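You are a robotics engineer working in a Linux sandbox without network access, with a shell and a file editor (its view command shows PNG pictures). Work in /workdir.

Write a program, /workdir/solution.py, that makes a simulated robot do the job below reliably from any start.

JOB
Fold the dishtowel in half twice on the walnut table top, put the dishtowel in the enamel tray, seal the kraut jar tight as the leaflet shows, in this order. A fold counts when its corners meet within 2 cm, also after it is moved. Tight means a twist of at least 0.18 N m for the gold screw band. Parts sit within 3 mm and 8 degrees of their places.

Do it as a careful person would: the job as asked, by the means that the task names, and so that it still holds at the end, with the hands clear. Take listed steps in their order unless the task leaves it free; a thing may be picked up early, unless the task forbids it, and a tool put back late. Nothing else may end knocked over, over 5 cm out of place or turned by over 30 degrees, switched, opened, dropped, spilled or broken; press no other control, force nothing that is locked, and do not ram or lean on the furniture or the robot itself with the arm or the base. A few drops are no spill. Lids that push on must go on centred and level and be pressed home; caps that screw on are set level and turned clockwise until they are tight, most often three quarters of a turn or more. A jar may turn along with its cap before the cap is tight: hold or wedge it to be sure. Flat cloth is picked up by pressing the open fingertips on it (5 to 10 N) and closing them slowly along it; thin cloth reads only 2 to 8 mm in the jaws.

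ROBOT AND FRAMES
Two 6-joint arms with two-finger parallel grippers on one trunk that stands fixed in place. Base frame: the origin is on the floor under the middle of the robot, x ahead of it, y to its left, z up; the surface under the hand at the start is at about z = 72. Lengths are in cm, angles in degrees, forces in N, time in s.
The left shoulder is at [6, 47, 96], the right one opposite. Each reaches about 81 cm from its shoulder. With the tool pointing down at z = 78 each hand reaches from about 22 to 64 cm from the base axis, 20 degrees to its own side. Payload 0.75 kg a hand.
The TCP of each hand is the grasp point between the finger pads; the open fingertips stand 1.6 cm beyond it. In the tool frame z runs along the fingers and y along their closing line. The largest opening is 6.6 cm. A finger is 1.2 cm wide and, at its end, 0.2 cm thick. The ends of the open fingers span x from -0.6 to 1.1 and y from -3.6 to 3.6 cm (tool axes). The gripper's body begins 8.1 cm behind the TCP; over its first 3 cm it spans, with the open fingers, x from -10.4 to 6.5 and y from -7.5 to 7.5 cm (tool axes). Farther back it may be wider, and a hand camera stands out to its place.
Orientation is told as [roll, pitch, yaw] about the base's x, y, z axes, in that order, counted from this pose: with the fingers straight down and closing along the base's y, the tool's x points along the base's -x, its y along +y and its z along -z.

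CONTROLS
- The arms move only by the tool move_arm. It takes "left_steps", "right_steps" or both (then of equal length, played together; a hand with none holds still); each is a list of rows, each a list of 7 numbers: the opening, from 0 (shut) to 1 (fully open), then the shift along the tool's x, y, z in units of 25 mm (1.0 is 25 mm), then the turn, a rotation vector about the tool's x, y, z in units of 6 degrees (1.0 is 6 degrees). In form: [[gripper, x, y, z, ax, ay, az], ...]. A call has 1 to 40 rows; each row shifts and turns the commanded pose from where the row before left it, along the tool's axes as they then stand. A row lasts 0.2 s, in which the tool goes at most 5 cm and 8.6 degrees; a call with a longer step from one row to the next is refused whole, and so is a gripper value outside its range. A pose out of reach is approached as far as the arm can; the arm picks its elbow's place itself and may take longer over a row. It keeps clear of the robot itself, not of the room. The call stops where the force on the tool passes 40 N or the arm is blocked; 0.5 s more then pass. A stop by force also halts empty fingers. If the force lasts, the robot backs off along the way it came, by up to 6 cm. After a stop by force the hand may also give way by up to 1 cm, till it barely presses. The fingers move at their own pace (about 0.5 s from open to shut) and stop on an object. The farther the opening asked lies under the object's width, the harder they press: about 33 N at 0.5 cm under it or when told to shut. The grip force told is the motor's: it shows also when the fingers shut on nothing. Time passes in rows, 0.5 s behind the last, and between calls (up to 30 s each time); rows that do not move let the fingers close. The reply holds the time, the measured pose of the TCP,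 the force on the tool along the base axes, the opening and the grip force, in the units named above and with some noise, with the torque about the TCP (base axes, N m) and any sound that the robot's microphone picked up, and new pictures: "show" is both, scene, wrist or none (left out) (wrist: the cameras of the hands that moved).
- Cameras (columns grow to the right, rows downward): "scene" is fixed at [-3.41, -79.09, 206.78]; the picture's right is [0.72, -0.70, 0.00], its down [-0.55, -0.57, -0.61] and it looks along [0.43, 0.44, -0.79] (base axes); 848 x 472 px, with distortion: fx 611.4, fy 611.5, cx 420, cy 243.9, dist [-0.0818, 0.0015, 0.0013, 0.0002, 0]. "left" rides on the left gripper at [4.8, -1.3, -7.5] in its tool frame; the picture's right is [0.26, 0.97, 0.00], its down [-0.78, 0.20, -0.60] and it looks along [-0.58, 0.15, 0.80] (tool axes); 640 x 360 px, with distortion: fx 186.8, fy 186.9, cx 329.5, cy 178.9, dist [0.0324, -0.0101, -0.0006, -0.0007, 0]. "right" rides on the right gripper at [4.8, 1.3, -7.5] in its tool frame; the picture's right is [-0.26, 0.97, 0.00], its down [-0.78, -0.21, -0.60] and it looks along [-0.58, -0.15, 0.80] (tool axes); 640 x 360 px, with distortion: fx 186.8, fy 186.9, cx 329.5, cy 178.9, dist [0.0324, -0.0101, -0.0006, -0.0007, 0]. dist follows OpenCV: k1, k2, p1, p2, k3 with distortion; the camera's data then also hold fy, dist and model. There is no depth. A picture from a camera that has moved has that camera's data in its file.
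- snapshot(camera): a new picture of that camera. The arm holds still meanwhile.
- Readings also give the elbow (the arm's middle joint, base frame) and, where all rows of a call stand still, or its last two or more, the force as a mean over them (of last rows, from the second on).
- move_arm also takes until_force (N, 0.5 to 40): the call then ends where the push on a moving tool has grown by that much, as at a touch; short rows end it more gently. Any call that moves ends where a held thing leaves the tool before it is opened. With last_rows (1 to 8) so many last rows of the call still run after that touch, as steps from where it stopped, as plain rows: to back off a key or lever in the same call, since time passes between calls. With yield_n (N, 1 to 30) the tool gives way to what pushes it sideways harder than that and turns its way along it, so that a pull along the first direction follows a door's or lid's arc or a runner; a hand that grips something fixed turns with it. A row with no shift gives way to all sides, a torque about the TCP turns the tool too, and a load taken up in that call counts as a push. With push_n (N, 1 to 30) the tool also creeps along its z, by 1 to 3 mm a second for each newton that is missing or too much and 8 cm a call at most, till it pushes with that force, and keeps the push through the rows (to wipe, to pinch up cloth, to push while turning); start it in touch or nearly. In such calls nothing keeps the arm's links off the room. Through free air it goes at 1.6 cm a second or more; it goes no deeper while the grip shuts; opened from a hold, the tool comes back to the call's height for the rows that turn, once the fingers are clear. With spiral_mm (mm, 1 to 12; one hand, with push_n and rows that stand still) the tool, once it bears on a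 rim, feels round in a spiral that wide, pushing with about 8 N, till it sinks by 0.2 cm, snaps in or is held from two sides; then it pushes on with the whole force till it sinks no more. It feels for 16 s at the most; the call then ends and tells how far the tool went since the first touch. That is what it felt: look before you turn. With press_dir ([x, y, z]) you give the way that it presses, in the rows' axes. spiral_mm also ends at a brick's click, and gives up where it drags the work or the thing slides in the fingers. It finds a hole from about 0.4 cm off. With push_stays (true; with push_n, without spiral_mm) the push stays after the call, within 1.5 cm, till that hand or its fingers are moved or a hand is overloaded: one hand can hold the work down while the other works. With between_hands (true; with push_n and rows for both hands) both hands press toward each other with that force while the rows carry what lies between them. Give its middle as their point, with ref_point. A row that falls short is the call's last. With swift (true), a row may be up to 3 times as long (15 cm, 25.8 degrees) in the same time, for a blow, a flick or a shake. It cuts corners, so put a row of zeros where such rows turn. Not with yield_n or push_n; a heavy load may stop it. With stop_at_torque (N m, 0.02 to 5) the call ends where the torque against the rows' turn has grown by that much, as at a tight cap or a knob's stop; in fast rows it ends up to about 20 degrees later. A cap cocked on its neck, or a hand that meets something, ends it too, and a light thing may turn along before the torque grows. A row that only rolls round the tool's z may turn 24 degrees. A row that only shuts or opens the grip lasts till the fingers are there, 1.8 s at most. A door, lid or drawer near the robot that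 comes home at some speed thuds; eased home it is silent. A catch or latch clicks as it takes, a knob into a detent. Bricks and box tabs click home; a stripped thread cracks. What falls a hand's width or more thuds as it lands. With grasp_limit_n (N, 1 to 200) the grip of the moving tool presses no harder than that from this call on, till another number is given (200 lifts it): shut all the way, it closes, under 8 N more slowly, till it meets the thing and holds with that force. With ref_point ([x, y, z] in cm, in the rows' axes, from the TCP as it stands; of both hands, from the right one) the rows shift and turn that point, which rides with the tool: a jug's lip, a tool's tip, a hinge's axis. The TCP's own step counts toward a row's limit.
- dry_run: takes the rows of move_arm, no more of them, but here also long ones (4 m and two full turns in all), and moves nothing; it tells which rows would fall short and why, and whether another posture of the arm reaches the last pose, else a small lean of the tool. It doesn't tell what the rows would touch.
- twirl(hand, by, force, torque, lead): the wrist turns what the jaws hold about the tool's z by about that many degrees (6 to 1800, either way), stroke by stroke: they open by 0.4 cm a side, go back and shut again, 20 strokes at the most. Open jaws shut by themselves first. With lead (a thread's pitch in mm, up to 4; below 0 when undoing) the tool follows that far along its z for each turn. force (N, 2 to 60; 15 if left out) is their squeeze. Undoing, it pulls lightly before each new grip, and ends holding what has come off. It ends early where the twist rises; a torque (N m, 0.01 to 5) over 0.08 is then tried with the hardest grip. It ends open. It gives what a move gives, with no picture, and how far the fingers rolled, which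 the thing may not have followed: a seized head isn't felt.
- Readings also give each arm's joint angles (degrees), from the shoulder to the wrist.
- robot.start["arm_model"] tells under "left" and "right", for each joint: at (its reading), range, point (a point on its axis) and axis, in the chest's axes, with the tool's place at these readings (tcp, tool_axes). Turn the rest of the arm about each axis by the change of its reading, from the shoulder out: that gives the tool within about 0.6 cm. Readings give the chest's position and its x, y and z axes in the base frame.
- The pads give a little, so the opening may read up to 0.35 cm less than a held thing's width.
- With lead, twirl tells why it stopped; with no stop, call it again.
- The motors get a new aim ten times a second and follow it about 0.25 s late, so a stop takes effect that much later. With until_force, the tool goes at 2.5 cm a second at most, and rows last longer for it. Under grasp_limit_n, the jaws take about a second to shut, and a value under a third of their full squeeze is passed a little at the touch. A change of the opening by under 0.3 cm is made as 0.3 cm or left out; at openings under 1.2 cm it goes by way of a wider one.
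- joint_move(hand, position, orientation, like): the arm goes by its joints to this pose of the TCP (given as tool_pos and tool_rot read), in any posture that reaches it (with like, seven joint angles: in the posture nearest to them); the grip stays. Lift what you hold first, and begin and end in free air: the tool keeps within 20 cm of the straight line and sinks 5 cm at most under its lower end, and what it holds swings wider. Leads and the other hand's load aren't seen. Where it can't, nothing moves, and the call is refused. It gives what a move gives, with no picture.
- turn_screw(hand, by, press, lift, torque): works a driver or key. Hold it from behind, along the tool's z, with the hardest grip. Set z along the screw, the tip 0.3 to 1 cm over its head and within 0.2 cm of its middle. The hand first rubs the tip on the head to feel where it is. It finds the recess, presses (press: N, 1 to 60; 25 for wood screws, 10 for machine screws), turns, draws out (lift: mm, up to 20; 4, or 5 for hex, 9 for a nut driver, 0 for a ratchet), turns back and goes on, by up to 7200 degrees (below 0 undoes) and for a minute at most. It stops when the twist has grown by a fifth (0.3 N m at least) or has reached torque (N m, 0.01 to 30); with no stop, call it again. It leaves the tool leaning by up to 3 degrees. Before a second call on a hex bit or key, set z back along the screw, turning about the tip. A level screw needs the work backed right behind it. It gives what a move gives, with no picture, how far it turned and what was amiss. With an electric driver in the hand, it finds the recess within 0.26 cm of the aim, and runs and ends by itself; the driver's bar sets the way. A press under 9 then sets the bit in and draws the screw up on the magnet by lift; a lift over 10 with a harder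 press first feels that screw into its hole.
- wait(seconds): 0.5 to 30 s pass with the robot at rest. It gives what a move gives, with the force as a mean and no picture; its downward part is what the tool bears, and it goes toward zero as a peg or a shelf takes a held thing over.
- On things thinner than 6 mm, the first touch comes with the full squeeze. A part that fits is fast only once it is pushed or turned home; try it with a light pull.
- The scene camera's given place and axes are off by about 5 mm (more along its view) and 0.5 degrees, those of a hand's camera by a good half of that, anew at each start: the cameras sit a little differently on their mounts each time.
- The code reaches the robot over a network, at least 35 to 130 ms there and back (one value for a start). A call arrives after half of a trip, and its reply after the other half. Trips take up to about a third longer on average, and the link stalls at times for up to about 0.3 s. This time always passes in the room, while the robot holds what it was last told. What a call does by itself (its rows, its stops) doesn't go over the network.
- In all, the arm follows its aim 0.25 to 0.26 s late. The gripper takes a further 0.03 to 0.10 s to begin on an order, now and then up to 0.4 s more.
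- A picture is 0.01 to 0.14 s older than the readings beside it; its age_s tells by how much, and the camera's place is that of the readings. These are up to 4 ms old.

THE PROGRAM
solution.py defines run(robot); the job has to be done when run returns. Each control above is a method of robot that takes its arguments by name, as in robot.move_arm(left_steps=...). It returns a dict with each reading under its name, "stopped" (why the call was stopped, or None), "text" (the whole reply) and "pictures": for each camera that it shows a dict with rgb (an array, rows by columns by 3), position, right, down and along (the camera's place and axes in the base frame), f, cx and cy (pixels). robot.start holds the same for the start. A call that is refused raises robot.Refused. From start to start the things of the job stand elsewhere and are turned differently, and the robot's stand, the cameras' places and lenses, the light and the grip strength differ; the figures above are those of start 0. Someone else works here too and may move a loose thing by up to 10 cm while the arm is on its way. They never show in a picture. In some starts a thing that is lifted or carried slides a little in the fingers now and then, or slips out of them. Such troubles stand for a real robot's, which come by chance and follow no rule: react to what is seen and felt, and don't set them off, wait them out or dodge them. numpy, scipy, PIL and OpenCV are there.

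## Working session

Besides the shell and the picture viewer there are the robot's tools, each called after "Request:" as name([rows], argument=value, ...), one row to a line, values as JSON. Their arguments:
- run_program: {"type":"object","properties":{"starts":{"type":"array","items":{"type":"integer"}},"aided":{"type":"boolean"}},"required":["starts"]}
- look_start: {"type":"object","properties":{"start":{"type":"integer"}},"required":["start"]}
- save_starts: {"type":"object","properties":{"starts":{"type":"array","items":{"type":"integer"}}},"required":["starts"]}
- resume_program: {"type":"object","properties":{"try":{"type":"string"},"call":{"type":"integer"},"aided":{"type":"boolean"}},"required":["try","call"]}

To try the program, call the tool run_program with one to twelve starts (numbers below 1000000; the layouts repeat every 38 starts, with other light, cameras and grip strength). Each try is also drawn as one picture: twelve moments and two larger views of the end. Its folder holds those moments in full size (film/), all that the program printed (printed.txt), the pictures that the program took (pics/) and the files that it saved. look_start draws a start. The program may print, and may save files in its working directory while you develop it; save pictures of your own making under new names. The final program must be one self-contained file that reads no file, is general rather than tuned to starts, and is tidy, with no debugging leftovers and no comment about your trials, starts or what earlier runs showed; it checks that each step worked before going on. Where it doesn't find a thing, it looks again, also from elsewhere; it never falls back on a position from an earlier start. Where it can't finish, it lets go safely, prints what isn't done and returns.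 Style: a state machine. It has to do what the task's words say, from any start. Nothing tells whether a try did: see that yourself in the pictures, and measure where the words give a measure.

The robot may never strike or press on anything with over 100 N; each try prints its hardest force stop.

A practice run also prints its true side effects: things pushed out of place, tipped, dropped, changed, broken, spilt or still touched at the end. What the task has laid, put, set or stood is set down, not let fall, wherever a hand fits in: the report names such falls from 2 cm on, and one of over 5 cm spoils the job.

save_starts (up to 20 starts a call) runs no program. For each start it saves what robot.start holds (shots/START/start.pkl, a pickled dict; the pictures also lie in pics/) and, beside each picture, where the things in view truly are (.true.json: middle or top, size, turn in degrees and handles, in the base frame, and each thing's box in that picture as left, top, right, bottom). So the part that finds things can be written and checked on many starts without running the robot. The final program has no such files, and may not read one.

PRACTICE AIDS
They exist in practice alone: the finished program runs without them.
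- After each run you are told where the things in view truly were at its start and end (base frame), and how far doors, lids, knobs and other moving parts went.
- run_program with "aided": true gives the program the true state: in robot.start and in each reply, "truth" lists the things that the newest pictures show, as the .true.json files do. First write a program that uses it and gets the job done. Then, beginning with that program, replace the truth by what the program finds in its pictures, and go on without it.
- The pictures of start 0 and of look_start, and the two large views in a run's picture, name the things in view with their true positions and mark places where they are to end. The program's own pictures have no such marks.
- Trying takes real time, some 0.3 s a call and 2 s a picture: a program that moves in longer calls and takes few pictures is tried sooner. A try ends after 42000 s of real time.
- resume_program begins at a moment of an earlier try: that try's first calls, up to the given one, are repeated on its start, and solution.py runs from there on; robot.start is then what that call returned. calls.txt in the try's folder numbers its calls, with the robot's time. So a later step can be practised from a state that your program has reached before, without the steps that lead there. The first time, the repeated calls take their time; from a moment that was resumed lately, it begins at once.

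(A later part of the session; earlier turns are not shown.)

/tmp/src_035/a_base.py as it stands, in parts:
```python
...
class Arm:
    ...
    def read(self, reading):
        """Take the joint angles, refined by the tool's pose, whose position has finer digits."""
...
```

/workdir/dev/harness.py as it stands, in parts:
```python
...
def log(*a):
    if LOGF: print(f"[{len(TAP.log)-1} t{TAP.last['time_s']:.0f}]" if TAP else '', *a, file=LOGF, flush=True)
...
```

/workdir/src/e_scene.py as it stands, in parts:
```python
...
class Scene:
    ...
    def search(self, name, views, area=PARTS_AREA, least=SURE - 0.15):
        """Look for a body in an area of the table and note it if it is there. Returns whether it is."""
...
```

Request:
run_program(starts=[0,2,3,4,5,6,7,8,10,13,14,20], aided=true)

```text
start 0: the program ran to its end; ended at 125 s after 60 calls; force stops 0; side effects: kraut towel is still touched; picture: runs/042_start0/film.png
truly, at the start (base frame, cm): dishtowel middle [50.9, -5.1, 72.1], its own corners [[35.7, 15.8, 72.1], [35.7, -24.4, 72.1], [65.5, -25.4, 72.1], [65.4, 14.9, 72.1]], 100% lying open; walnut table top top [64.0, -3.0, 72.0], turned -90.0 degrees; enamel tray top [62.4, -41.7, 72.4], turned -114.0 degrees; kraut jar middle [67.7, 20.4, 77.7], turned 87.0 degrees; stoneware pickle weight middle [48.4, 36.5, 73.0], turned -60.0 degrees; orange jar gasket middle [68.4, 36.6, 74.4], turned -96.0 degrees; white airlock lid middle [50.7, 22.9, 73.0], turned -70.0 degrees; black rubber bung middle [50.1, 29.0, 72.9], turned 98.0 degrees; clear airlock chamber middle [40.1, 34.4, 74.5], turned 155.0 degrees; green airlock bell middle [57.9, 23.4, 73.5], turned -62.0 degrees; gold screw band middle [53.5, 51.2,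 72.9], turned 62.0 degrees; red airlock cap middle [41.9, 31.6, 72.8], turned -80.0 degrees
truly, at the end (base frame, cm): dishtowel middle [48.9, -3.6, 72.3], its own corners [[36.3, 17.6, 72.1], [36.9, -22.5, 72.1], [59.4, -24.5, 72.1], [61.7, 15.5, 72.1]], 85% lying open; walnut table top top [64.0, -3.0, 72.0], turned -90.0 degrees; enamel tray top [62.4, -41.7, 72.4], turned -114.0 degrees; kraut jar middle [67.7, 20.4, 77.7], turned 87.0 degrees; stoneware pickle weight middle [48.4, 36.5, 73.0], turned -60.0 degrees; orange jar gasket middle [68.4, 36.6, 74.4], turned -96.0 degrees; white airlock lid middle [50.7, 22.9, 73.0], turned -70.0 degrees; black rubber bung middle [50.1, 29.0, 72.9], turned 98.0 degrees; clear airlock chamber middle [40.1, 34.4, 74.5], turned 155.0 degrees; green airlock bell middle [57.9, 23.4, 73.5], turned -62.0 degrees; gold screw band middle [53.5, 51.2, 72.9], turned 62.0 degrees; red airlock cap middle [41.9, 31.6, 72.8], turned -80.0 degrees; enamel tray middle [62.4, -41.7, 73.2], turned -114.0 degrees; airlock parts board middle [62.5, 37.3, 73.5], turned -96.0 degrees; kraut jar leaflet middle [85.0, 5.3, 85.3], turned -86.0 degrees
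Not done: fold the dishtowel once; fold it a second time; lay it in the tray; seal the jar

start 2: the program ran to its end; ended at 204 s after 82 calls; force stops 0; side effects: none; picture: runs/042_start2/film.png
truly, at the start (base frame, cm): dishtowel middle [43.9, -9.4, 72.1], its own corners [[29.8, 12.3, 72.1], [27.8, -27.9, 72.1], [57.4, -30.4, 72.1], [59.4, 9.8, 72.1]], 100% lying open; walnut table top top [59.0, -8.0, 72.0], turned -90.0 degrees; enamel tray top [50.6, -46.4, 72.4], turned -73.0 degrees; kraut jar middle [61.9, 19.6, 77.7], turned -152.0 degrees; stoneware pickle weight middle [36.6, 20.6, 73.0], turned -141.0 degrees; orange jar gasket middle [62.1, 35.1, 74.4], turned -114.0 degrees; white airlock lid middle [34.6, 28.0, 73.0], turned 180.0 degrees; black rubber bung middle [44.6, 16.0, 72.9], turned -178.0 degrees; clear airlock chamber middle [61.9, 41.9, 74.5], turned 108.0 degrees; green airlock bell middle [39.9, 37.5, 73.5], turned 55.0 degrees; gold screw band middle [45.7, 24.5, 72.9], turned -113.0 degrees; red airlock cap middle [29.9, 17.8, 72.8], turned -28.0 degrees; airlock parts board middle [56.7, 37.5, 73.5], turned -114.0 degrees
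truly, at the end (base frame, cm): dishtowel middle [43.8, -10.5, 72.2], its own corners [[30.8, 11.1, 72.1], [28.2, -28.3, 72.1], [56.2, -31.6, 72.1], [58.9, 7.7, 72.1]], 98% lying open; walnut table top top [59.0, -8.0, 72.0], turned -90.0 degrees; enamel tray top [50.6, -46.4, 72.4], turned -73.0 degrees; kraut jar middle [61.9, 19.6, 77.7], turned -152.0 degrees; stoneware pickle weight middle [36.6, 20.6, 73.0], turned -141.0 degrees; orange jar gasket middle [62.1, 35.1, 74.4], turned -114.0 degrees; white airlock lid middle [34.6, 28.0, 73.0], turned 180.0 degrees; black rubber bung middle [44.6, 16.0, 72.9], turned -178.0 degrees; clear airlock chamber middle [61.9, 41.9, 74.5], turned 108.0 degrees; green airlock bell middle [39.9, 37.5, 73.5], turned 55.0 degrees; gold screw band middle [45.7, 24.5, 72.9], turned -113.0 degrees; red airlock cap middle [29.9, 17.8, 72.8], turned -28.0 degrees; enamel tray middle [50.6, -46.4, 73.2], turned -73.0 degrees; airlock parts board middle [56.7, 37.5, 73.5], turned -114.0 degrees
trials: the towel is not where it was
find_towel: the towel is not where it was
find_towel: the towel is not where it was
find_towel: the towel is not where it was
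find_towel: the towel is not where it was
find_towel: the towel is not where it was
Not done: fold the dishtowel once; fold it a second time; lay it in the tray; seal the jar

start 3: the program ran to its end; ended at 112 s after 57 calls; force stops 0; side effects: kraut towel is still touched; picture: runs/042_start3/film.png
truly, at the start (base frame, cm): dishtowel middle [45.9, -0.1, 72.1], its own corners [[30.7, 20.8, 72.1], [30.7, -19.4, 72.1], [60.5, -20.4, 72.1], [60.4, 19.9, 72.1]], 100% lying open; walnut table top top [59.0, 2.0, 72.0], turned -90.0 degrees; enamel tray top [50.7, -34.0, 72.4], turned -96.0 degrees; kraut jar middle [51.0, 30.5, 77.7], turned 166.0 degrees; stoneware pickle weight middle [61.9, 26.5, 73.0], turned 3.0 degrees; orange jar gasket middle [57.7, 45.5, 74.4], turned -96.0 degrees; white airlock lid middle [37.8, 30.6, 73.0], turned 128.0 degrees; black rubber bung middle [65.6, 43.7, 72.9], turned 84.0 degrees; clear airlock chamber middle [51.9, 51.9, 74.5], turned 129.0 degrees; green airlock bell middle [69.7, 31.0, 73.5], turned -70.0 degrees; gold screw band middle [33.9, 46.8, 72.9], turned -153.0 degrees; red airlock cap middle [29.0, 31.0, 72.8], turned -39.0 degrees; airlock parts board middle [51.7, 46.2, 73.5], turned -96.0 degrees; enamel tray middle [50.7, -34.0, 73.2], turned -96.0 degrees
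truly, at the end (base frame, cm): dishtowel middle [42.8, 1.3, 72.2], its own corners [[31.2, 22.6, 72.1], [28.9, -17.4, 72.1], [54.4, -19.2, 72.1], [55.7, 20.5, 72.1]], 88% lying open; walnut table top top [59.0, 2.0, 72.0], turned -90.0 degrees; enamel tray top [50.7, -34.0, 72.4], turned -96.0 degrees; kraut jar middle [51.0, 30.5, 77.7], turned 166.0 degrees; stoneware pickle weight middle [61.9, 26.5, 73.0], turned 3.0 degrees; orange jar gasket middle [57.7, 45.5, 74.4], turned -96.0 degrees; white airlock lid middle [37.8, 30.6, 73.0], turned 128.0 degrees; black rubber bung middle [65.6, 43.7, 72.9], turned 84.0 degrees; clear airlock chamber middle [51.9, 51.9, 74.5], turned 129.0 degrees; green airlock bell middle [69.7, 31.0, 73.5], turned -70.0 degrees; gold screw band middle [33.9, 46.8, 72.9], turned -153.0 degrees; red airlock cap middle [29.0, 31.0, 72.8], turned -39.0 degrees; enamel tray middle [50.7, -34.0, 73.2], turned -96.0 degrees; airlock parts board middle [51.7, 46.2, 73.5], turned -96.0 degrees; kraut jar leaflet middle [77.6, 4.2, 85.3], turned -92.0 degrees
Not done: fold the dishtowel once; fold it a second time; lay it in the tray; seal the jar

start 4: the program ran to its end; ended at 107 s after 55 calls; force stops 0; side effects: kraut towel is still touched; picture: runs/042_start4/film.png
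truly, at the start (base frame, cm): dishtowel middle [45.9, -0.1, 72.1], its own corners [[30.7, 20.8, 72.1], [30.7, -19.4, 72.1], [60.5, -20.4, 72.1], [60.4, 19.9, 72.1]], 100% lying open; walnut table top top [59.0, 2.0, 72.0], turned -90.0 degrees; enamel tray top [53.2, -38.2, 72.4], turned -89.0 degrees; kraut jar middle [56.6, 25.5, 77.7], turned -81.0 degrees; stoneware pickle weight middle [52.5, 33.8, 73.0], turned -3.0 degrees; orange jar gasket middle [54.8, 43.5, 74.4], turned -103.0 degrees; white airlock lid middle [45.5, 31.3, 73.0], turned -146.0 degrees; black rubber bung middle [62.1, 48.4, 72.9], turned -80.0 degrees; clear airlock chamber middle [25.9, 31.7, 74.5], turned 35.0 degrees; green airlock bell middle [66.7, 26.1, 73.5], turned 24.0 degrees; gold screw band middle [35.3, 25.6, 72.9], turned -27.0 degrees; red airlock cap middle [34.6, 40.8, 72.8], turned 49.0 degrees; airlock parts board middle [49.0, 44.8, 73.5], turned -103.0 degrees
truly, at the end (base frame, cm): dishtowel middle [44.7, -1.7, 72.2], its own corners [[35.7, 20.7, 72.1], [28.4, -18.3, 72.1], [53.4, -23.5, 72.1], [60.1, 15.8, 72.1]], 89% lying open; enamel tray top [53.2, -38.2, 72.4], turned -89.0 degrees; kraut jar middle [56.6, 25.5, 77.7], turned -81.0 degrees; stoneware pickle weight middle [52.5, 33.8, 73.0], turned -3.0 degrees; orange jar gasket middle [54.8, 43.5, 74.4], turned -103.0 degrees; white airlock lid middle [45.5, 31.3, 73.0], turned -146.0 degrees; black rubber bung middle [62.1, 48.4, 72.9], turned -80.0 degrees; clear airlock chamber middle [25.9, 31.7, 74.5], turned 35.0 degrees; green airlock bell middle [66.7, 26.1, 73.5], turned 24.0 degrees; gold screw band middle [35.3, 25.6, 72.9], turned -27.0 degrees; red airlock cap middle [34.6, 40.8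, 72.8], turned 49.0 degrees; enamel tray middle [53.2, -38.2, 73.2], turned -89.0 degrees; airlock parts board middle [49.0, 44.8, 73.5], turned -103.0 degrees; kraut jar leaflet middle [78.2, -3.0, 85.3], turned -98.0 degrees
Not done: fold the dishtowel once; fold it a second time; lay it in the tray; seal the jar

start 5: the program ran to its end; ended at 109 s after 53 calls; force stops 0; side effects: kraut towel is still touched; picture: runs/042_start5/film.png
truly, at the start (base frame, cm): dishtowel middle [44.2, -0.2, 72.1], its own corners [[28.0, 20.0, 72.1], [29.8, -20.1, 72.1], [59.5, -19.8, 72.1], [57.7, 20.4, 72.1]], 100% lying open; walnut table top top [59.0, 2.0, 72.0], turned -90.0 degrees; kraut jar middle [52.9, 33.0, 77.7], turned -90.0 degrees; stoneware pickle weight middle [45.3, 54.7, 73.0], turned -55.0 degrees; orange jar gasket middle [56.5, 43.0, 74.4], turned -90.0 degrees; white airlock lid middle [66.5, 47.4, 73.0], turned -114.0 degrees; black rubber bung middle [51.9, 49.0, 72.9], turned -23.0 degrees; clear airlock chamber middle [37.5, 26.7, 74.5], turned 41.0 degrees; green airlock bell middle [72.1, 30.7, 73.5], turned 37.0 degrees; gold screw band middle [28.6, 36.0, 72.9], turned 167.0 degrees; red airlock cap middle [40.9, 24.5, 72.8], turned 122.0 degrees; airlock parts board middle [50.5, 43.0, 73.5], turned -90.0 degrees; kraut jar leaflet middle [75.6, -0.2, 85.3], turned -83.0 degrees
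truly, at the end (base frame, cm): dishtowel middle [43.4, 0.2, 72.2], its own corners [[27.8, 19.3, 72.1], [33.1, -20.4, 72.1], [58.4, -18.2, 72.1], [52.8, 21.3, 72.1]], 89% lying open; walnut table top top [59.0, 2.0, 72.0], turned -90.0 degrees; enamel tray top [56.0, -38.0, 72.4], turned -95.0 degrees; kraut jar middle [52.9, 33.0, 77.7], turned -90.0 degrees; stoneware pickle weight middle [45.3, 54.7, 73.0], turned -55.0 degrees; orange jar gasket middle [56.5, 43.0, 74.4], turned -90.0 degrees; white airlock lid middle [66.5, 47.4, 73.0], turned -114.0 degrees; black rubber bung middle [51.9, 49.0, 72.9], turned -23.0 degrees; clear airlock chamber middle [37.5, 26.7, 74.5], turned 41.0 degrees; green airlock bell middle [72.1, 30.7, 73.5], turned 37.0 degrees; gold screw band middle [28.6, 36.0, 72.9], turned 167.0 degrees; red airlock cap middle [40.9, 24.5, 72.8], turned 122.0 degrees; enamel tray middle [56.0, -38.0, 73.2], turned -95.0 degrees; airlock parts board middle [50.5, 43.0, 73.5], turned -90.0 degrees; kraut jar leaflet middle [75.6, -0.2, 85.3], turned -83.0 degrees
Not done: fold the dishtowel once; fold it a second time; lay it in the tray; seal the jar

start 6: the program ran to its end; ended at 166 s after 81 calls; force stops 0; side effects: none; picture: runs/042_start6/film.png
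truly, at the start (base frame, cm): dishtowel middle [46.9, -5.9, 72.1], its own corners [[30.7, 14.3, 72.1], [32.5, -25.8, 72.1], [62.2, -25.6, 72.1], [60.4, 14.6, 72.1]], 100% lying open; walnut table top top [59.0, -3.0, 72.0], turned -90.0 degrees; enamel tray top [43.9, -43.5, 72.4], turned -79.0 degrees; kraut jar middle [60.3, 21.4, 77.7], turned -77.0 degrees; stoneware pickle weight middle [38.5, 21.3, 73.0], turned -180.0 degrees; orange jar gasket middle [56.0, 38.3, 74.4], turned -87.0 degrees; white airlock lid middle [49.0, 20.5, 73.0], turned -34.0 degrees; black rubber bung middle [44.9, 28.9, 72.9], turned 150.0 degrees; clear airlock chamber middle [33.4, 28.0, 74.5], turned -162.0 degrees; green airlock bell middle [51.1, 46.0, 73.5], turned 124.0 degrees; gold screw band middle [31.7, 35.8, 72.9], turned 151.0 degrees; red airlock cap middle [64.4, 34.2, 72.8], turned 137.0 degrees; airlock parts board middle [50.0, 38.0, 73.5], turned -87.0 degrees
truly, at the end (base frame, cm): dishtowel middle [47.2, -6.1, 72.3], its own corners [[37.6, 16.3, 72.1], [32.2, -23.4, 72.1], [57.3, -27.5, 72.1], [61.7, 11.9, 72.1]], 89% lying open; walnut table top top [59.0, -3.0, 72.0], turned -90.0 degrees; enamel tray top [43.9, -43.5, 72.4], turned -79.0 degrees; kraut jar middle [60.3, 21.4, 77.7], turned -77.0 degrees; stoneware pickle weight middle [38.5, 21.3, 73.0], turned -180.0 degrees; orange jar gasket middle [56.0, 38.3, 74.4], turned -87.0 degrees; white airlock lid middle [49.0, 20.5, 73.0], turned -34.0 degrees; black rubber bung middle [44.9, 28.9, 72.9], turned 150.0 degrees; clear airlock chamber middle [33.4, 28.0, 74.5], turned -162.0 degrees; green airlock bell middle [51.1, 46.0, 73.5], turned 124.0 degrees; gold screw band middle [31.7,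 35.8, 72.9], turned 151.0 degrees; red airlock cap middle [64.4, 34.2, 72.8], turned 137.0 degrees; enamel tray middle [43.9, -43.5, 73.2], turned -79.0 degrees; airlock parts board middle [50.0, 38.0, 73.5], turned -87.0 degrees
trials: the towel is not where it was
find_towel: the towel is not where it was
find_towel: the towel is not where it was
find_towel: the towel is not where it was
find_towel: the towel is not where it was
find_towel: the towel is not where it was
Not done: fold the dishtowel once; fold it a second time; lay it in the tray; seal the jar

start 7: the program ran to its end; ended at 185 s after 91 calls; force stops 0; side effects: none; picture: runs/042_start7/film.png
truly, at the start (base frame, cm): dishtowel middle [43.4, 0.2, 72.1], its own corners [[28.6, 21.4, 72.1], [27.9, -18.8, 72.1], [57.6, -20.4, 72.1], [58.2, 19.9, 72.1]], 100% lying open; walnut table top top [59.0, 2.0, 72.0], turned -90.0 degrees; enamel tray top [50.2, -39.2, 72.4], turned -117.0 degrees; kraut jar middle [49.4, 30.0, 77.7], turned -2.0 degrees; stoneware pickle weight middle [69.2, 40.2, 73.0], turned -7.0 degrees; orange jar gasket middle [56.4, 45.1, 74.4], turned -78.0 degrees; white airlock lid middle [38.8, 27.2, 73.0], turned -108.0 degrees; black rubber bung middle [53.3, 35.7, 73.1], turned 38.0 degrees; clear airlock chamber middle [31.0, 42.7, 74.5], turned 58.0 degrees; green airlock bell middle [27.3, 33.3, 73.5], turned 139.0 degrees; gold screw band middle [28.1, 26.1, 72.9], turned -152.0 degrees; red airlock cap middle [67.7, 29.9, 72.8], turned 64.0 degrees; airlock parts board middle [50.5, 43.9, 73.5], turned -78.0 degrees; enamel tray middle [50.2, -39.2, 73.2], turned -117.0 degrees
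truly, at the end (base frame, cm): dishtowel middle [42.2, 0.2, 72.2], its own corners [[26.4, 20.0, 72.1], [30.5, -19.6, 72.1], [56.2, -19.5, 72.1], [54.8, 20.3, 72.1]], 95% lying open; walnut table top top [59.0, 2.0, 72.0], turned -90.0 degrees; enamel tray top [50.2, -39.2, 72.4], turned -117.0 degrees; kraut jar middle [49.4, 30.0, 77.7], turned -2.0 degrees; stoneware pickle weight middle [69.2, 40.2, 73.0], turned -7.0 degrees; orange jar gasket middle [56.4, 45.1, 74.4], turned -78.0 degrees; white airlock lid middle [38.8, 27.2, 73.0], turned -108.0 degrees; green airlock bell middle [27.3, 33.3, 73.5], turned 139.0 degrees; gold screw band middle [28.1, 26.1, 72.9], turned -152.0 degrees; red airlock cap middle [67.7, 29.9, 72.8], turned 64.0 degrees; enamel tray middle [50.2, -39.2, 73.2], turned -117.0 degrees; airlock parts board middle [50.5, 43.9, 73.5], turned -78.0 degrees
trials: the towel is not where it was
find_towel: the towel is not where it was
find_towel: the towel is not where it was
find_towel: the towel is not where it was
find_towel: the towel is not where it was
find_towel: the towel is not where it was
Not done: fold the dishtowel once; fold it a second time; lay it in the tray; seal the jar

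start 8: the program ran to its end; ended at 116 s after 59 calls; force stops 0; side effects: kraut towel is still touched; picture: runs/042_start8/film.png
truly, at the start (base frame, cm): dishtowel middle [49.3, -11.0, 72.1], its own corners [[34.2, 10.0, 72.1], [34.0, -30.2, 72.1], [63.7, -31.4, 72.1], [63.9, 8.9, 72.1]], 100% lying open; walnut table top top [59.0, -8.0, 72.0], turned -90.0 degrees; enamel tray top [54.5, -47.2, 72.4], turned -83.0 degrees; kraut jar middle [61.6, 20.3, 77.7], turned -163.0 degrees; stoneware pickle weight middle [46.2, 12.3, 73.0], turned 179.0 degrees; orange jar gasket middle [55.8, 32.6, 74.4], turned -105.0 degrees; white airlock lid middle [42.7, 21.4, 73.0], turned 8.0 degrees; black rubber bung middle [63.4, 37.8, 72.9], turned -95.0 degrees; clear airlock chamber middle [50.7, 22.5, 74.5], turned -55.0 degrees; green airlock bell middle [37.1, 28.3, 73.5], turned 4.0 degrees; gold screw band middle [31.1, 16.8, 72.9], turned 168.0 degrees; red airlock cap middle [28.7, 33.8, 72.8], turned 116.0 degrees; airlock parts board middle [50.0, 34.1, 73.5], turned -105.0 degrees
truly, at the end (base frame, cm): dishtowel middle [41.5, -12.4, 72.2], its own corners [[31.9, 10.3, 72.1], [27.3, -29.4, 72.1], [49.3, -34.4, 72.1], [56.6, 4.6, 72.1]], 87% lying open; walnut table top top [59.0, -8.0, 72.0], turned -90.0 degrees; enamel tray top [54.5, -47.2, 72.4], turned -83.0 degrees; kraut jar middle [61.6, 20.3, 77.7], turned -163.0 degrees; stoneware pickle weight middle [46.2, 12.3, 73.0], turned 179.0 degrees; white airlock lid middle [42.7, 21.4, 73.0], turned 8.0 degrees; black rubber bung middle [63.4, 37.8, 72.9], turned -95.0 degrees; green airlock bell middle [37.1, 28.3, 73.5], turned 4.0 degrees; gold screw band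 middle [31.1, 16.8, 72.9], turned 168.0 degrees; red airlock cap middle [28.7, 33.8, 72.8], turned 116.0 degrees; enamel tray middle [54.5, -47.2, 73.2], turned -83.0 degrees; airlock parts board middle [50.0, 34.1, 73.5], turned -105.0 degrees; kraut jar leaflet middle [81.4, -7.8, 85.3], turned -87.0 degrees
Not done: fold the dishtowel once; fold it a second time; lay it in the tray; seal the jar

start 10: the program ran to its end; ended at 236 s after 114 calls; force stops 0; side effects: none; picture: runs/042_start10/film.png
truly, at the start (base frame, cm): dishtowel middle [45.9, -10.1, 72.1], its own corners [[30.7, 10.8, 72.1], [30.7, -29.4, 72.1], [60.5, -30.4, 72.1], [60.4, 9.9, 72.1]], 100% lying open; walnut table top top [59.0, -8.0, 72.0], turned -90.0 degrees; enamel tray top [50.4, -49.0, 72.4], turned -66.0 degrees; kraut jar middle [44.1, 16.7, 77.7], turned -30.0 degrees; stoneware pickle weight middle [53.8, 22.5, 73.0], turned 139.0 degrees; orange jar gasket middle [59.9, 33.3, 74.4], turned -89.0 degrees; white airlock lid middle [26.7, 32.0, 73.0], turned 91.0 degrees; black rubber bung middle [58.6, 40.2, 72.9], turned 90.0 degrees; clear airlock chamber middle [39.6, 26.2, 74.5], turned -128.0 degrees; green airlock bell middle [62.0, 44.8, 73.5], turned 84.0 degrees; gold screw band middle [31.3, 17.8, 72.9], turned 173.0 degrees; red airlock cap middle [35.8, 36.4, 72.8], turned -174.0 degrees; airlock parts board middle [53.9, 33.2, 73.5], turned -89.0 degrees
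truly, at the end (base frame, cm): dishtowel middle [42.8, -11.6, 72.2], its own corners [[31.4, 11.1, 72.1], [26.0, -28.1, 72.1], [53.3, -33.5, 72.1], [59.0, 5.8, 72.1]], 98% lying open; walnut table top top [59.0, -8.0, 72.0], turned -90.0 degrees; enamel tray top [50.4, -49.0, 72.4], turned -66.0 degrees; kraut jar middle [44.1, 16.7, 77.7], turned -30.0 degrees; stoneware pickle weight middle [53.8, 22.5, 73.0], turned 139.0 degrees; orange jar gasket middle [59.9, 33.3, 74.4], turned -89.0 degrees; white airlock lid middle [26.7, 32.0, 73.0], turned 91.0 degrees; black rubber bung middle [58.6, 40.2, 72.9], turned 90.0 degrees; clear airlock chamber middle [39.6, 26.2, 74.5], turned -128.0 degrees; green airlock bell middle [62.0, 44.8, 73.5], turned 84.0 degrees; gold screw band middle [31.3, 17.8, 72.9], turned 173.0 degrees; red airlock cap middle [35.8, 36.4, 72.8], turned -174.0 degrees; enamel tray middle [50.4, -49.0, 73.2], turned -66.0 degrees; airlock parts board middle [53.9, 33.2, 73.5], turned -89.0 degrees; kraut jar leaflet middle [81.3, -2.4, 85.3], turned -92.0 degrees
trials: the towel is not where it was
find_towel: the towel is not where it was
find_towel: the towel is not where it was
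find_towel: the towel is not where it was
find_towel: the towel is not where it was
trials: the towel is not where it was
Not done: fold the dishtowel once; fold it a second time; lay it in the tray; seal the jar

start 13: the program ran to its end; ended at 162 s after 72 calls; force stops 0; side effects: kraut towel is still touched; picture: runs/042_start13/film.png
truly, at the start (base frame, cm): dishtowel middle [41.0, -5.1, 72.1], its own corners [[25.7, 15.8, 72.1], [25.8, -24.4, 72.1], [55.5, -25.4, 72.1], [55.4, 14.9, 72.1]], 100% lying open; walnut table top top [54.0, -3.0, 72.0], turned -90.0 degrees; kraut jar middle [50.3, 21.0, 77.7], turned -96.0 degrees; stoneware pickle weight middle [53.9, 29.7, 73.0], turned -98.0 degrees; orange jar gasket middle [62.3, 44.4, 74.4], turned -69.0 degrees; white airlock lid middle [38.5, 21.5, 73.0], turned -90.0 degrees; black rubber bung middle [42.5, 16.4, 72.9], turned 11.0 degrees; clear airlock chamber middle [36.3, 45.3, 74.5], turned -61.0 degrees; green airlock bell middle [23.6, 38.3, 73.5], turned -63.0 degrees; gold screw band middle [28.8, 21.1, 72.9], turned -162.0 degrees; red airlock cap middle [37.4, 34.6, 72.8], turned -117.0 degrees; airlock parts board middle [56.7, 42.3, 73.5], turned -69.0 degrees
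truly, at the end (base frame, cm): dishtowel middle [39.6, -5.2, 72.2], its own corners [[27.6, 16.5, 72.1], [25.7, -23.7, 72.1], [51.2, -26.0, 72.1], [52.4, 13.9, 72.1]], 89% lying open; enamel tray top [46.4, -44.2, 72.4], turned -101.0 degrees; kraut jar middle [50.3, 21.0, 77.7], turned -96.0 degrees; stoneware pickle weight middle [53.9, 29.7, 73.0], turned -98.0 degrees; orange jar gasket middle [62.3, 44.4, 74.4], turned -69.0 degrees; white airlock lid middle [38.5, 21.5, 73.0], turned -90.0 degrees; black rubber bung middle [41.8, 40.0, 72.9], turned 8.0 degrees; clear airlock chamber middle [36.3, 45.3, 74.5], turned -61.0 degrees; green airlock bell middle [23.6, 38.3, 73.5], turned -63.0 degrees; gold screw band middle [28.8, 21.1, 72.9], turned -162.0 degrees; red airlock cap middle [37.4, 34.6, 72.8], turned -117.0 degrees; enamel tray middle [46.4, -44.2, 73.2], turned -101.0 degrees; airlock parts board middle [56.7, 42.3, 73.5], turned -69.0 degrees; kraut jar leaflet middle [77.3, 7.0, 85.3], turned -89.0 degrees
Not done: fold the dishtowel once; fold it a second time; lay it in the tray; seal the jar

start 14: the program ran to its end; ended at 193 s after 92 calls; force stops 0; side effects: none; picture: runs/042_start14/film.png
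truly, at the start (base frame, cm): dishtowel middle [47.4, -1.5, 72.1], its own corners [[32.1, 19.4, 72.1], [32.1, -20.8, 72.1], [61.8, -21.8, 72.1], [61.8, 18.4, 72.1]], 100% lying open; walnut table top top [59.0, 2.0, 72.0], turned -90.0 degrees; enamel tray top [54.0, -38.2, 72.4], turned -117.0 degrees; kraut jar middle [50.1, 29.1, 77.7], turned -71.0 degrees; stoneware pickle weight middle [67.7, 33.8, 73.0], turned -110.0 degrees; orange jar gasket middle [56.5, 43.0, 74.4], turned -90.0 degrees; white airlock lid middle [60.8, 32.5, 73.0], turned 98.0 degrees; black rubber bung middle [62.9, 40.4, 72.9], turned -159.0 degrees; clear airlock chamber middle [26.3, 29.6, 74.5], turned 118.0 degrees; green airlock bell middle [36.7, 33.7, 73.5], turned 156.0 degrees; gold screw band middle [55.5, 55.7, 72.9], turned -122.0 degrees; red airlock cap middle [37.7, 24.5, 72.8], turned -49.0 degrees; airlock parts board middle [50.5, 43.0, 73.5], turned -90.0 degrees
truly, at the end (base frame, cm): dishtowel middle [47.6, -2.7, 72.2], its own corners [[32.9, 17.8, 72.1], [33.8, -21.1, 72.1], [58.5, -23.7, 72.1], [62.4, 16.2, 72.1]], 95% lying open; walnut table top top [59.0, 2.0, 72.0], turned -90.0 degrees; enamel tray top [54.0, -38.2, 72.4], turned -117.0 degrees; kraut jar middle [50.1, 29.1, 77.7], turned -71.0 degrees; stoneware pickle weight middle [67.7, 33.8, 73.0], turned -110.0 degrees; orange jar gasket middle [56.5, 43.0, 74.4], turned -90.0 degrees; white airlock lid middle [60.8, 32.5, 73.0], turned 98.0 degrees; black rubber bung middle [62.9, 40.4, 72.9], turned -159.0 degrees; clear airlock chamber middle [26.3, 29.6, 74.5], turned 118.0 degrees; green airlock bell middle [36.7, 33.7, 73.5], turned 156.0 degrees; gold screw band middle [55.5, 55.7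, 72.9], turned -122.0 degrees; red airlock cap middle [37.7, 24.5, 72.8], turned -49.0 degrees; airlock parts board middle [50.5, 43.0, 73.5], turned -90.0 degrees; enamel tray middle [54.0, -38.2, 73.2], turned -117.0 degrees
trials: the towel is not where it was
find_towel: the towel is not where it was
find_towel: the towel is not where it was
find_towel: the towel is not where it was
find_towel: the towel is not where it was
find_towel: the towel is not where it was
Not done: fold the dishtowel once; fold it a second time; lay it in the tray; seal the jar

start 20: the program ran to its end; ended at 113 s after 59 calls; force stops 0; side effects: kraut towel is still touched; picture: runs/042_start20/film.png
truly, at the start (base frame, cm): dishtowel middle [45.9, 4.9, 72.1], its own corners [[30.7, 25.8, 72.1], [30.7, -14.4, 72.1], [60.5, -15.4, 72.1], [60.4, 24.9, 72.1]], 100% lying open; walnut table top top [59.0, 7.0, 72.0], turned -90.0 degrees; enamel tray top [45.9, -32.4, 72.4], turned -106.0 degrees; kraut jar middle [59.3, 31.0, 77.7], turned -170.0 degrees; stoneware pickle weight middle [44.7, 38.5, 73.0], turned 80.0 degrees; orange jar gasket middle [56.5, 52.2, 74.4], turned -81.0 degrees; white airlock lid middle [45.5, 30.6, 73.0], turned -162.0 degrees; black rubber bung middle [66.3, 49.0, 72.9], turned -157.0 degrees; clear airlock chamber middle [47.7, 53.7, 75.5], turned -105.0 degrees; green airlock bell middle [52.8, 42.5, 73.5], turned -118.0 degrees; gold screw band middle [32.0, 38.6, 72.9], turned -81.0 degrees; red airlock cap middle [34.1, 49.6, 72.8], turned 153.0 degrees; airlock parts board middle [50.6, 51.3, 73.5], turned -81.0 degrees; enamel tray middle [45.9, -32.4, 73.2], turned -106.0 degrees
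truly, at the end (base frame, cm): dishtowel middle [45.5, 5.8, 72.2], its own corners [[30.5, 26.0, 72.1], [34.6, -13.9, 72.1], [57.2, -14.8, 72.1], [59.0, 25.3, 72.1]], 91% lying open; walnut table top top [59.0, 7.0, 72.0], turned -90.0 degrees; enamel tray top [45.9, -32.4, 72.4], turned -106.0 degrees; kraut jar middle [59.3, 31.0, 77.7], turned -170.0 degrees; stoneware pickle weight middle [44.7, 38.5, 73.0], turned 80.0 degrees; orange jar gasket middle [56.5, 52.2, 74.4], turned -81.0 degrees; white airlock lid middle [45.5, 30.6, 73.0], turned -162.0 degrees; black rubber bung middle [66.3, 49.0, 72.9], turned -157.0 degrees; clear airlock chamber middle [47.7, 53.7, 75.5], turned -105.0 degrees; green airlock bell middle [52.8, 42.5, 73.5], turned -118.0 degrees; gold screw band middle [32.0, 38.6, 72.9], turned -81.0 degrees; red airlock cap middle [34.1, 49.6, 72.8], turned 153.0 degrees; enamel tray middle [45.9, -32.4, 73.2], turned -106.0 degrees; kraut jar leaflet middle [75.5, 20.9, 85.3], turned -90.0 degrees; airlock parts board middle [50.6, 51.3, 73.5], turned -81.0 degrees
Not done: fold the dishtowel once; fold it a second time; lay it in the tray; seal the jar
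```

```bash
cd /workdir; for d in runs/042_start*; do grep -h TRIAL $d/log.txt | sed "s/^\[[0-9]* t[0-9]*\] TRIAL/${d##*start}/" | awk '$2<=2'; done | cut -c1-140
```

```text
0 0 2.6 0.35 L +0.7 [ 1.8 -2.4] [ 1.6 -2.4] [ 3.2 -1.6] sum 4.8 w 0.2 F 14 dz 0.51 size 29.7 2.2 
0 0 2.6 0.35 R -0.7 [ 2.  -2.3] [ 2.  -2.3] [ 3.5 -0.7] sum 4.2 w 0.18 F 14 dz 0.27 size 29.7 2.2 
0 1 2.0 0.35 L -0.7 [ 2.2 -2.3] [ 2.  -2.1] [ 1.7 -2.4] sum 4.1 w 0.21 F 14 dz 0.34 size 28.9 2.0 
0 1 2.0 0.35 R +0.7 [ 2.7 -2.7] [ 1.7 -2.7] [ 1.6 -3.7] sum 5.3 w 0.2 F 14 dz 0.42 size 29.5 2.0 
0 2 3.2 0.35 L +0.0 [ 1.4 -1.9] [ 1.4 -2. ] [ 2.3 -1.9] sum 4.2 w 0.21 F 16 dz 0.15 size 29.2 2.9 
0 2 3.2 0.35 R +0.0 [ 1.4 -1.8] [ 1.3 -2. ] [ 1.7 -2. ] sum 3.7 w 0.2 F 12 dz 0.27 size 29.0 2.9 
10 0 2.6 0.35 L +0.7 [ 2.2 -2. ] [ 2.  -2.1] [ 3.  -1.7] sum 4.7 w 0.18 F 14 dz 0.17 size 29.7 2.3 
10 0 2.6 0.35 R -0.7 [ 2.  -2.1] [ 1.9 -2.4] [ 3.  -1.3] sum 4.3 w 0.18 F 13 dz 0.11 size 29.7 2.3 
10 1 2.0 0.35 L -0.7 [ 2.3 -2.3] [ 1.9 -2.1] [ 1.3 -2.6] sum 3.9 w 0.18 F 15 dz 0.38 size 29.1 2.1 
10 1 2.0 0.35 R +0.7 [ 2.9 -2.7] [ 1.2 -2.9] [ 0.7 -3.8] sum 4.5 w 0.18 F 11 dz 0.31 size 29.4 2.1 
10 2 3.2 0.35 L +0.0 [ 1.7 -1.8] [ 1.7 -1.8] [ 2.6 -1.2] sum 3.8 w 0.18 F 14 dz 0.4 size 29.1 2.0 
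10 2 3.2 0.35 R +0.0 [ 1.4 -1.9] [ 0.9 -2.5] [-0.4 -4.1] sum 3.7 w 0.18 F 12 dz 0.15 size 28.9 2.0 
10 0 2.6 0.35 L +0.7 [2. 0.] [2.2 0. ] [ 3.5 -1.1] sum 4.6 w 0.18 F 16 dz 0.41 size 29.6 1.9 
10 0 2.6 0.35 R -0.7 [ 2.3 -2.6] [ 1.9 -2.7] [ 2.9 -1.3] sum 4.2 w 0.18 F 12 dz 0.57 size 29.3 1.9 
13 0 2.6 0.35 L -0.7 [ 1.7 -2.6] [ 1.7 -2.6] [ 1.5 -2.9] sum 4.4 w 0.21 F 12 dz 0.48 size 29.7 2.5 
13 0 2.6 0.35 R +0.7 [ 2.  -2.2] [ 1.5 -2.5] [ 2.3 -1.9] sum 4.2 w 0.19 F 12 dz 0.38 size 29.7 2.5 
13 1 2.0 0.35 L +0.7 [ 1.8 -3. ] [ 1.5 -2.5] [ 2.7 -1.5] sum 4.2 w 0.21 F 15 dz 0.23 size 29.2 1.9 S2
13 1 2.0 0.35 R -0.7 [ 3.1 -2.2] [ 1.9 -2.2] [ 0.7 -3.1] sum 3.8 w 0.21 F 9 dz 0.37 size 29.3 1.9 S2
13 2 3.2 0.35 L +0.0 [ 1.5 -1.2] [ 1.4 -1.2] [ 1.7 -1.1] sum 2.8 w 0.21 F 12 dz 0.59 size 28.2 1.9 
13 2 3.2 0.35 R +0.0 [ 1.7 -1.6] [ 1.5 -1.9] [ 1.5 -2.3] sum 3.8 w 0.21 F 10 dz 0.19 size 29.2 1.9 
14 0 2.0 0.35 L +0.7 [ 2.5 -2.4] [ 2.2 -2.2] [ 3.1 -1.3] sum 4.4 w 0.18 F 12 dz 0.42 size 29.7 2.2 
14 0 2.0 0.35 R -0.7 [ 2.3 -2.5] [ 2.3 -2.5] [ 3.1 -3.5] sum 6.6 w 0.65 F 10 dz 0.21 size 29.7 2.2 
14 1 3.2 0.35 L -0.7 [ 1.6 -2. ] [ 1.5 -2.1] [ 1. -3.] sum 4.0 w 0.22 F 12 dz 0.33 size 29.0 2.0 
14 1 3.2 0.35 R +0.7 [ 1.7 -1.7] [ 1.4 -1.8] [ 1.8 -1.6] sum 3.4 w 0.22 F 13 dz 0.1 size 29.0 2.0 
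14 2 2.6 0.1 L +0.0 [ 1.7 -2.4] [ 2.  -2.3] [ 2.2 -1.9] sum 4.1 w 0.18 F 10 dz 0.04 size 29.0 2.1 
14 2 2.6 0.1 R +0.0 [ 2.2 -2.3] [ 1.8 -2.1] [ 1.6 -2.4] sum 4.0 w 0.22 F 11 dz 0.12 size 29.3 2.1 
2 0 2.6 0.35 L -0.7 [ 2.1 -2.1] [ 1.9 -2.3] [ 1.8 -2.7] sum 4.4 w 0.18 F 13 dz 0.72 size 29.7 2.1 
2 0 2.6 0.35 R +0.7 [ 1.8 -2.3] [ 1.4 -2.6] [ 0.7 -3.9] sum 4.5 w 0.21 F 12 dz 0.19 size 29.7 2.1 
2 1 2.0 0.35 L +0.7 [ 2.2 -2.5] [ 1.7 -2.1] [ 2.7 -1. ] sum 3.8 w 0.21 F 14 dz 0.62 size 29.2 2.3 S2
2 1 2.0 0.35 R -0.7 [ 2.4 -2.5] [ 1.6 -2.7] [ 2.4 -1.8] sum 4.2 w 0.24 F 12 dz 0.08 size 29.2 2.3 S2
2 2 3.2 0.35 L +0.0 [ 1.  -0.7] [ 1.  -0.6] [ 1.5 -1.5] sum 3.0 w 0.21 F 14 dz 0.45 size 28.9 1.8 
2 2 3.2 0.35 R +0.0 [ 1.7 -2.3] [ 1.6 -2.2] [ 3.7 -4.4] sum 8.2 w 0.24 F 13 dz 0.24 size 29.2 1.8 
20 0 2.0 0.35 L -0.7 [ 2.1 -2.6] [ 2.  -2.4] [ 1.7 -2.5] sum 4.2 w 0.22 F 12 dz 0.61 size 29.7 2.4 S1
20 0 2.0 0.35 R +0.7 [ 2.5 -2.3] [ 2.1 -2.1] [ 2.8 -1.5] sum 4.3 w 0.18 F 16 dz 1.1 size 29.8 2.4 S1
20 1 3.2 0.35 L +0.7 [ 1.4 -2.1] [ 1.4 -2.2] [ 2.9 -0.8] sum 3.8 w 0.22 F 14 dz 0.36 size 29.2 2.0 
20 1 3.2 0.35 R -0.7 [ 1.7 -1.6] [ 1.6 -1.9] [ 0.4 -3.7] sum 4.2 w 0.22 F 14 dz 0.51 size 29.5 2.0 
20 2 2.6 0.1 L +0.0 [ 2.  -2.2] [ 2.1 -2.3] [ 4.  -1.8] sum 5.8 w 0.47 F 14 dz 0.03 size 28.7 1.9 
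20 2 2.6 0.1 R +0.0 [ 2.1 -1.8] [ 2.1 -1.9] [ 1.3 -2.3] sum 3.6 w 0.22 F 17 dz 0.02 size 29.3 1.9 
3 0 2.0 0.35 L +0.7 [ 2.3 -3. ] [ 2.1 -3. ] [ 0.9 -3.8] sum 4.7 w 0.19 F 14 dz 0.12 size 29.7 1.9 
3 0 2.0 0.35 R -0.7 [ 2.5 -2.1] [ 2.3 -2.1] [ 3.2 -1.2] sum 4.4 w 0.19 F 12 dz 0.38 size 29.8 1.9 
3 1 3.2 0.35 L -0.7 [ 1.5 -2. ] [ 1.4 -2.2] [ 1.3 -3. ] sum 4.3 w 0.19 F 14 dz 0.18 size 29.4 2.1 
3 1 3.2 0.35 R +0.7 [ 1.3 -1.5] [ 1.3 -1.5] [ 1.8 -1.5] sum 3.3 w 0.19 F 13 dz 0.25 size 28.8 2.1 
3 2 2.6 0.1 L +0.0 [ 2.  -2.1] [ 1.6 -2. ] [ 2.6 -1.3] sum 3.9 w 0.19 F 12 dz 0.19 size 29.1 2.2 
3 2 2.6 0.1 R +0.0 [ 1.6 -1.2] [ 2.1 -1.2] [ 1.6 -2.1] sum 3.7 w 0.19 F 15 dz 0.06 size 29.2 2.2 
4 0 2.0 0.35 L -0.7 [ 2.3 -2.6] [ 1.7 -2.4] [ 1.7 -2.5] sum 4.2 w 0.21 F 18 dz 0.33 size 29.7 2.2 
4 0 2.0 0.35 R +0.7 [ 2.3 -2.5] [ 2.2 -2.6] [ 2.6 -3.1] sum 5.7 w 0.99 F 14 dz 0.36 size 29.8 2.2 
4 1 3.2 0.35 L +0.7 [ 1.7 -1.8] [ 1.6 -1.8] [ 3.  -0.9] sum 3.9 w 0.21 F 14 dz 0.47 size 29.2 2.0 
4 1 3.2 0.35 R -0.7 [ 1.6 -1.8] [ 1.4 -1.9] [ 0.4 -3. ] sum 3.4 w 0.21 F 15 dz 0.3 size 29.0 2.0 
4 2 2.6 0.1 L +0.0 [ 1.9 -2.1] [ 1.4 -2.3] [ 2.1 -2. ] sum 4.1 w 0.21 F 14 dz 0.16 size 29.3 2.0 
4 2 2.6 0.1 R +0.0 [ 2.  -1.9] [ 1.8 -2.1] [ 1.5 -2.3] sum 3.8 w 0.21 F 16 dz 0.12 size 29.4 2.0 
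5 0 3.2 0.35 L +0.7 [ 1.8 -1.7] [ 1.4 -1.9] [ 1.4 -3. ] sum 4.4 w 0.2 F 15 dz 0.29 size 29.7 2.1 
5 0 3.2 0.35 R -0.7 [ 1.9 -1.6] [ 1.6 -1.8] [ 1.3 -3. ] sum 4.3 w 0.18 F 14 dz 0.32 size 29.7 2.1 
5 1 2.6 0.1 L -0.7 [ 1.9 -2. ] [ 1.8 -2.1] [ 1.4 -2.7] sum 4.1 w 0.24 F 14 dz 0.09 size 29.1 2.0 
5 1 2.6 0.1 R +0.7 [ 2.1 -2. ] [ 1.6 -2.2] [ 2.7 -1.3] sum 4.0 w 0.2 F 14 dz 0.15 size 29.3 2.0 
5 2 2.6 0.35 L +0.0 [ 1.7 -2.4] [ 1.6 -2.5] [ 1.9 -2.3] sum 4.1 w 0.18 F 15 dz 0.24 size 29.2 2.4 
5 2 2.6 0.35 R +0.0 [ 2.3 -2. ] [ 1.4 -2.3] [ 1.7 -2.2] sum 3.9 w 0.18 F 14 dz 0.62 size 29.3 2.4 
6 0 3.2 0.35 L -0.7 [ 1.8 -1.6] [ 1.8 -1.5] [ 3.9 -0.3] sum 4.3 w 0.2 F 14 dz 0.36 size 29.7 1.9 
6 0 3.2 0.35 R +0.7 [ 1.9 -1.8] [ 1.6 -2.2] [ 0.1 -4.1] sum 4.3 w 0.2 F 17 dz 0.22 size 29.7 1.9 
6 1 2.6 0.1 L +0.7 [ 2.4 -1.7] [ 2.1 -1.6] [ 1.3 -2.4] sum 3.7 w 0.17 F 14 dz 0.95 size 28.0 2.3 S1
6 1 2.6 0.1 R -0.7 [ 1.8 -2.4] [ 1.8 -2.4] [ 3.6 -1.7] sum 5.4 w 0.17 F 14 dz 0.6 size 29.5 2.3 S1
6 2 2.6 0.35 L +0.0 [ 2.2 -1.6] [ 2.7 -1.7] [ 4.8 -1. ] sum 5.8 w 0.2 F 18 dz 0.94 size 28.2 2.8 S1
6 2 2.6 0.35 R +0.0 [ 2.3 -2.1] [ 2.1 -2. ] [ 2.  -3.9] sum 5.9 w 0.2 F 11 dz 0.77 size 29.2 2.8 S1
7 0 2.6 0.1 L +0.7 [ 2.  -2.2] [ 1.9 -2.3] [ 0.9 -3.5] sum 4.4 w 0.2 F 12 dz 0.09 size 29.6 1.9 
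7 0 2.6 0.1 R -0.7 [ 2.  -2.1] [ 1.9 -2.3] [ 3.2 -1. ] sum 4.2 w 0.2 F 13 dz 0.05 size 29.7 1.9 
7 1 2.6 0.35 L -0.7 [ 1.7 -2.1] [ 1.7 -1.8] [ 3.1 -0.7] sum 3.8 w 0.23 F 13 dz 0.19 size 28.4 2.4 
7 1 2.6 0.35 R +0.7 [ 2.2 -2.2] [ 1.8 -2.3] [ 2.1 -1.9] sum 4.0 w 0.2 F 17 dz 0.13 size 29.3 2.4 
7 2 2.0 0.35 L +0.0 [ 2.3 -2.6] [ 2.3 -2.6] [ 2.1 -4.2] sum 6.3 w 0.2 F 14 dz 0.78 size 29.2 2.8 S1
7 2 2.0 0.35 R +0.0 [ 1.9 -2.4] [ 1.9 -2.2] [ 1.9 -1.9] sum 3.8 w 0.2 F 18 dz 0.79 size 29.2 2.8 S1
8 0 2.6 0.1 L -0.7 [ 2.2 -2. ] [ 2.2 -2.1] [ 2.1 -2.4] sum 4.5 w 0.19 F 17 dz 0.31 size 29.7 2.4 
8 0 2.6 0.1 R +0.7 [ 2.1 -2.1] [ 1.8 -2.4] [ 1.  -3.4] sum 4.4 w 0.2 F 15 dz 0.02 size 29.7 2.4 
8 1 2.6 0.35 L +0.7 [ 1.8 -1.5] [ 1.7 -1.5] [ 2.9 -0.3] sum 3.2 w 0.19 F 16 dz 0.27 size 28.4 2.1 
8 1 2.6 0.35 R -0.7 [ 2.3 -1.9] [ 1.6 -2.3] [ 2.7 -1. ] sum 3.7 w 0.2 F 17 dz 0.13 size 28.7 2.1 
8 2 2.0 0.35 L +0.0 [ 1.  -0.2] [ 1.7 -0.7] [ 1.6 -1.9] sum 3.4 w 0.17 F 18 dz 1.22 size 29.1 3.1 S1
8 2 2.0 0.35 R +0.0 [ 1.9 -2.1] [ 3.  -3.1] [ 3.8 -4. ] sum 7.8 w 0.2 F 17 dz 0.5 size 28.5 3.1 S1
```

```bash
cd /workdir; cat > dev/fa.py <<'E'
import sys,glob,re,numpy as np
for run in sys.argv[1:]:
  for d in sorted(glob.glob('/workdir/runs/%s_start*'%run),key=lambda d:int(d.split('start')[1].split('_')[0])):
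    try: T=open(d+'/log.txt').read()
    except Exception: continue
    def g(tag,k=0):
        m=re.findall(r'\] '+tag+r' (.*)',T); return m[k] if m else None
    def cs(s): return np.array(re.findall(r'\(([-+\d.]+),([-+\d.]+)',s),float)
    if not g('packet'): continue
    la,gr,dr,ld,pk=[cs(g(t)) for t in('laid','gripped','dragged','landed','packet')]; fin=cs(g('packet',-1))
    cor=re.findall(r'[-\d.]+',g('corner',-1)); le=g('left corner err').split()
    mx=lambda k: re.search(r'max ([\d.]+)',g('packet',k))[1]
    print(run,d.split('start')[1].ljust(3),'laid L',(la[0]-la[1]).round(1),'R',(la[3]-la[2]).round(1),'grip R',(gr[3]-gr[2]).round(1),'cor',cor,'lerr',le[:2],'| pk L',(pk[0]-pk[1]).round(1),'R',(pk[3]-pk[2]).round(1),'flap',((pk[3]+pk[2])/2).round(1),mx(0),'| end',((fin[3]+fin[2])/2).round(1),mx(-1))
E
python3 dev/fa.py 035 036 041
```

```text
035 0   laid L [1.9 0.1] R [0.8 0.1] grip R [0.8 0.2] cor ['-1.4', '4.9'] lerr ['-0.08', '0.24'] | pk L [1.6 0.2] R [-0.2  0. ] flap [-0.1 -0. ] 1.6 | end [-0.6  0. ] 1.5Traceback (most recent call last):
  File "/workdir/dev/fa.py", line 13, in <module>
    print(run,d.split('start')[1].ljust(3),'laid L',(la[0]-la[1]).round(1),'R',(la[3]-la[2]).round(1),'grip R',(gr[3]-gr[2]).round(1),'cor',cor,'lerr',le[:2],'| pk L',(pk[0]-pk[1]).round(1),'R',(pk[3]-pk[2]).round(1),'flap',((pk[3]+pk[2])/2).round(1),mx(0),'| end',((fin[3]+fin[2])/2).round(1),mx(-1))
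                                                                                                                ~~^^^
IndexError: index 3 is out of bounds for axis 0 with size 0
```

```bash
cd /workdir; sed -i "s/    if not g('packet'): continue/    if not g('packet') or not g('gripped') or not g('laid') or 'c0' not in g('packet') or 'c0' not in g('packet',-1): continue/; s/def g(tag,k=0):/def g(tag,k=0):/; s/m=re.findall(r'\\\\\] '+tag+r' (.\*)',T)/m=[x for x in re.findall(r'\\\\] '+tag+r' (.*)',T) if tag!='packet' or 'REL' in x]/" dev/fa.py; sed -n 6,10p dev/fa.py; python3 dev/fa.py 035 036 041 | sed "s/'//g"
```

```text
    def g(tag,k=0):
        m=[x for x in re.findall(r'\] '+tag+r' (.*)',T) if tag!='packet' or 'REL' in x]; return m[k] if m else None
    def cs(s): return np.array(re.findall(r'\(([-+\d.]+),([-+\d.]+)',s),float)
    if not g('packet') or not g('gripped') or not g('laid') or 'c0' not in g('packet') or 'c0' not in g('packet',-1): continue
    la,gr,dr,ld,pk=[cs(g(t)) for t in('laid','gripped','dragged','landed','packet')]; fin=cs(g('packet',-1))
035 0   laid L [1.9 0.1] R [0.8 0.1] grip R [0.8 0.2] cor [-1.4, 4.9] lerr [-0.08, 0.24] | pk L [1.6 0.2] R [-0.2  0. ] flap [-0.1 -0. ] 1.6 | end [-0.6  0. ] 1.5Traceback (most recent call last):
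  File "/workdir/dev/fa.py", line 13, in <module>
    print(run,d.split('start')[1].ljust(3),'laid L',(la[0]-la[1]).round(1),'R',(la[3]-la[2]).round(1),'grip R',(gr[3]-gr[2]).round(1),'cor',cor,'lerr',le[:2],'| pk L',(pk[0]-pk[1]).round(1),'R',(pk[3]-pk[2]).round(1),'flap',((pk[3]+pk[2])/2).round(1),mx(0),'| end',((fin[3]+fin[2])/2).round(1),mx(-1))
                                                                                                                ~~^^^
IndexError: index 3 is out of bounds for axis 0 with size 0
```

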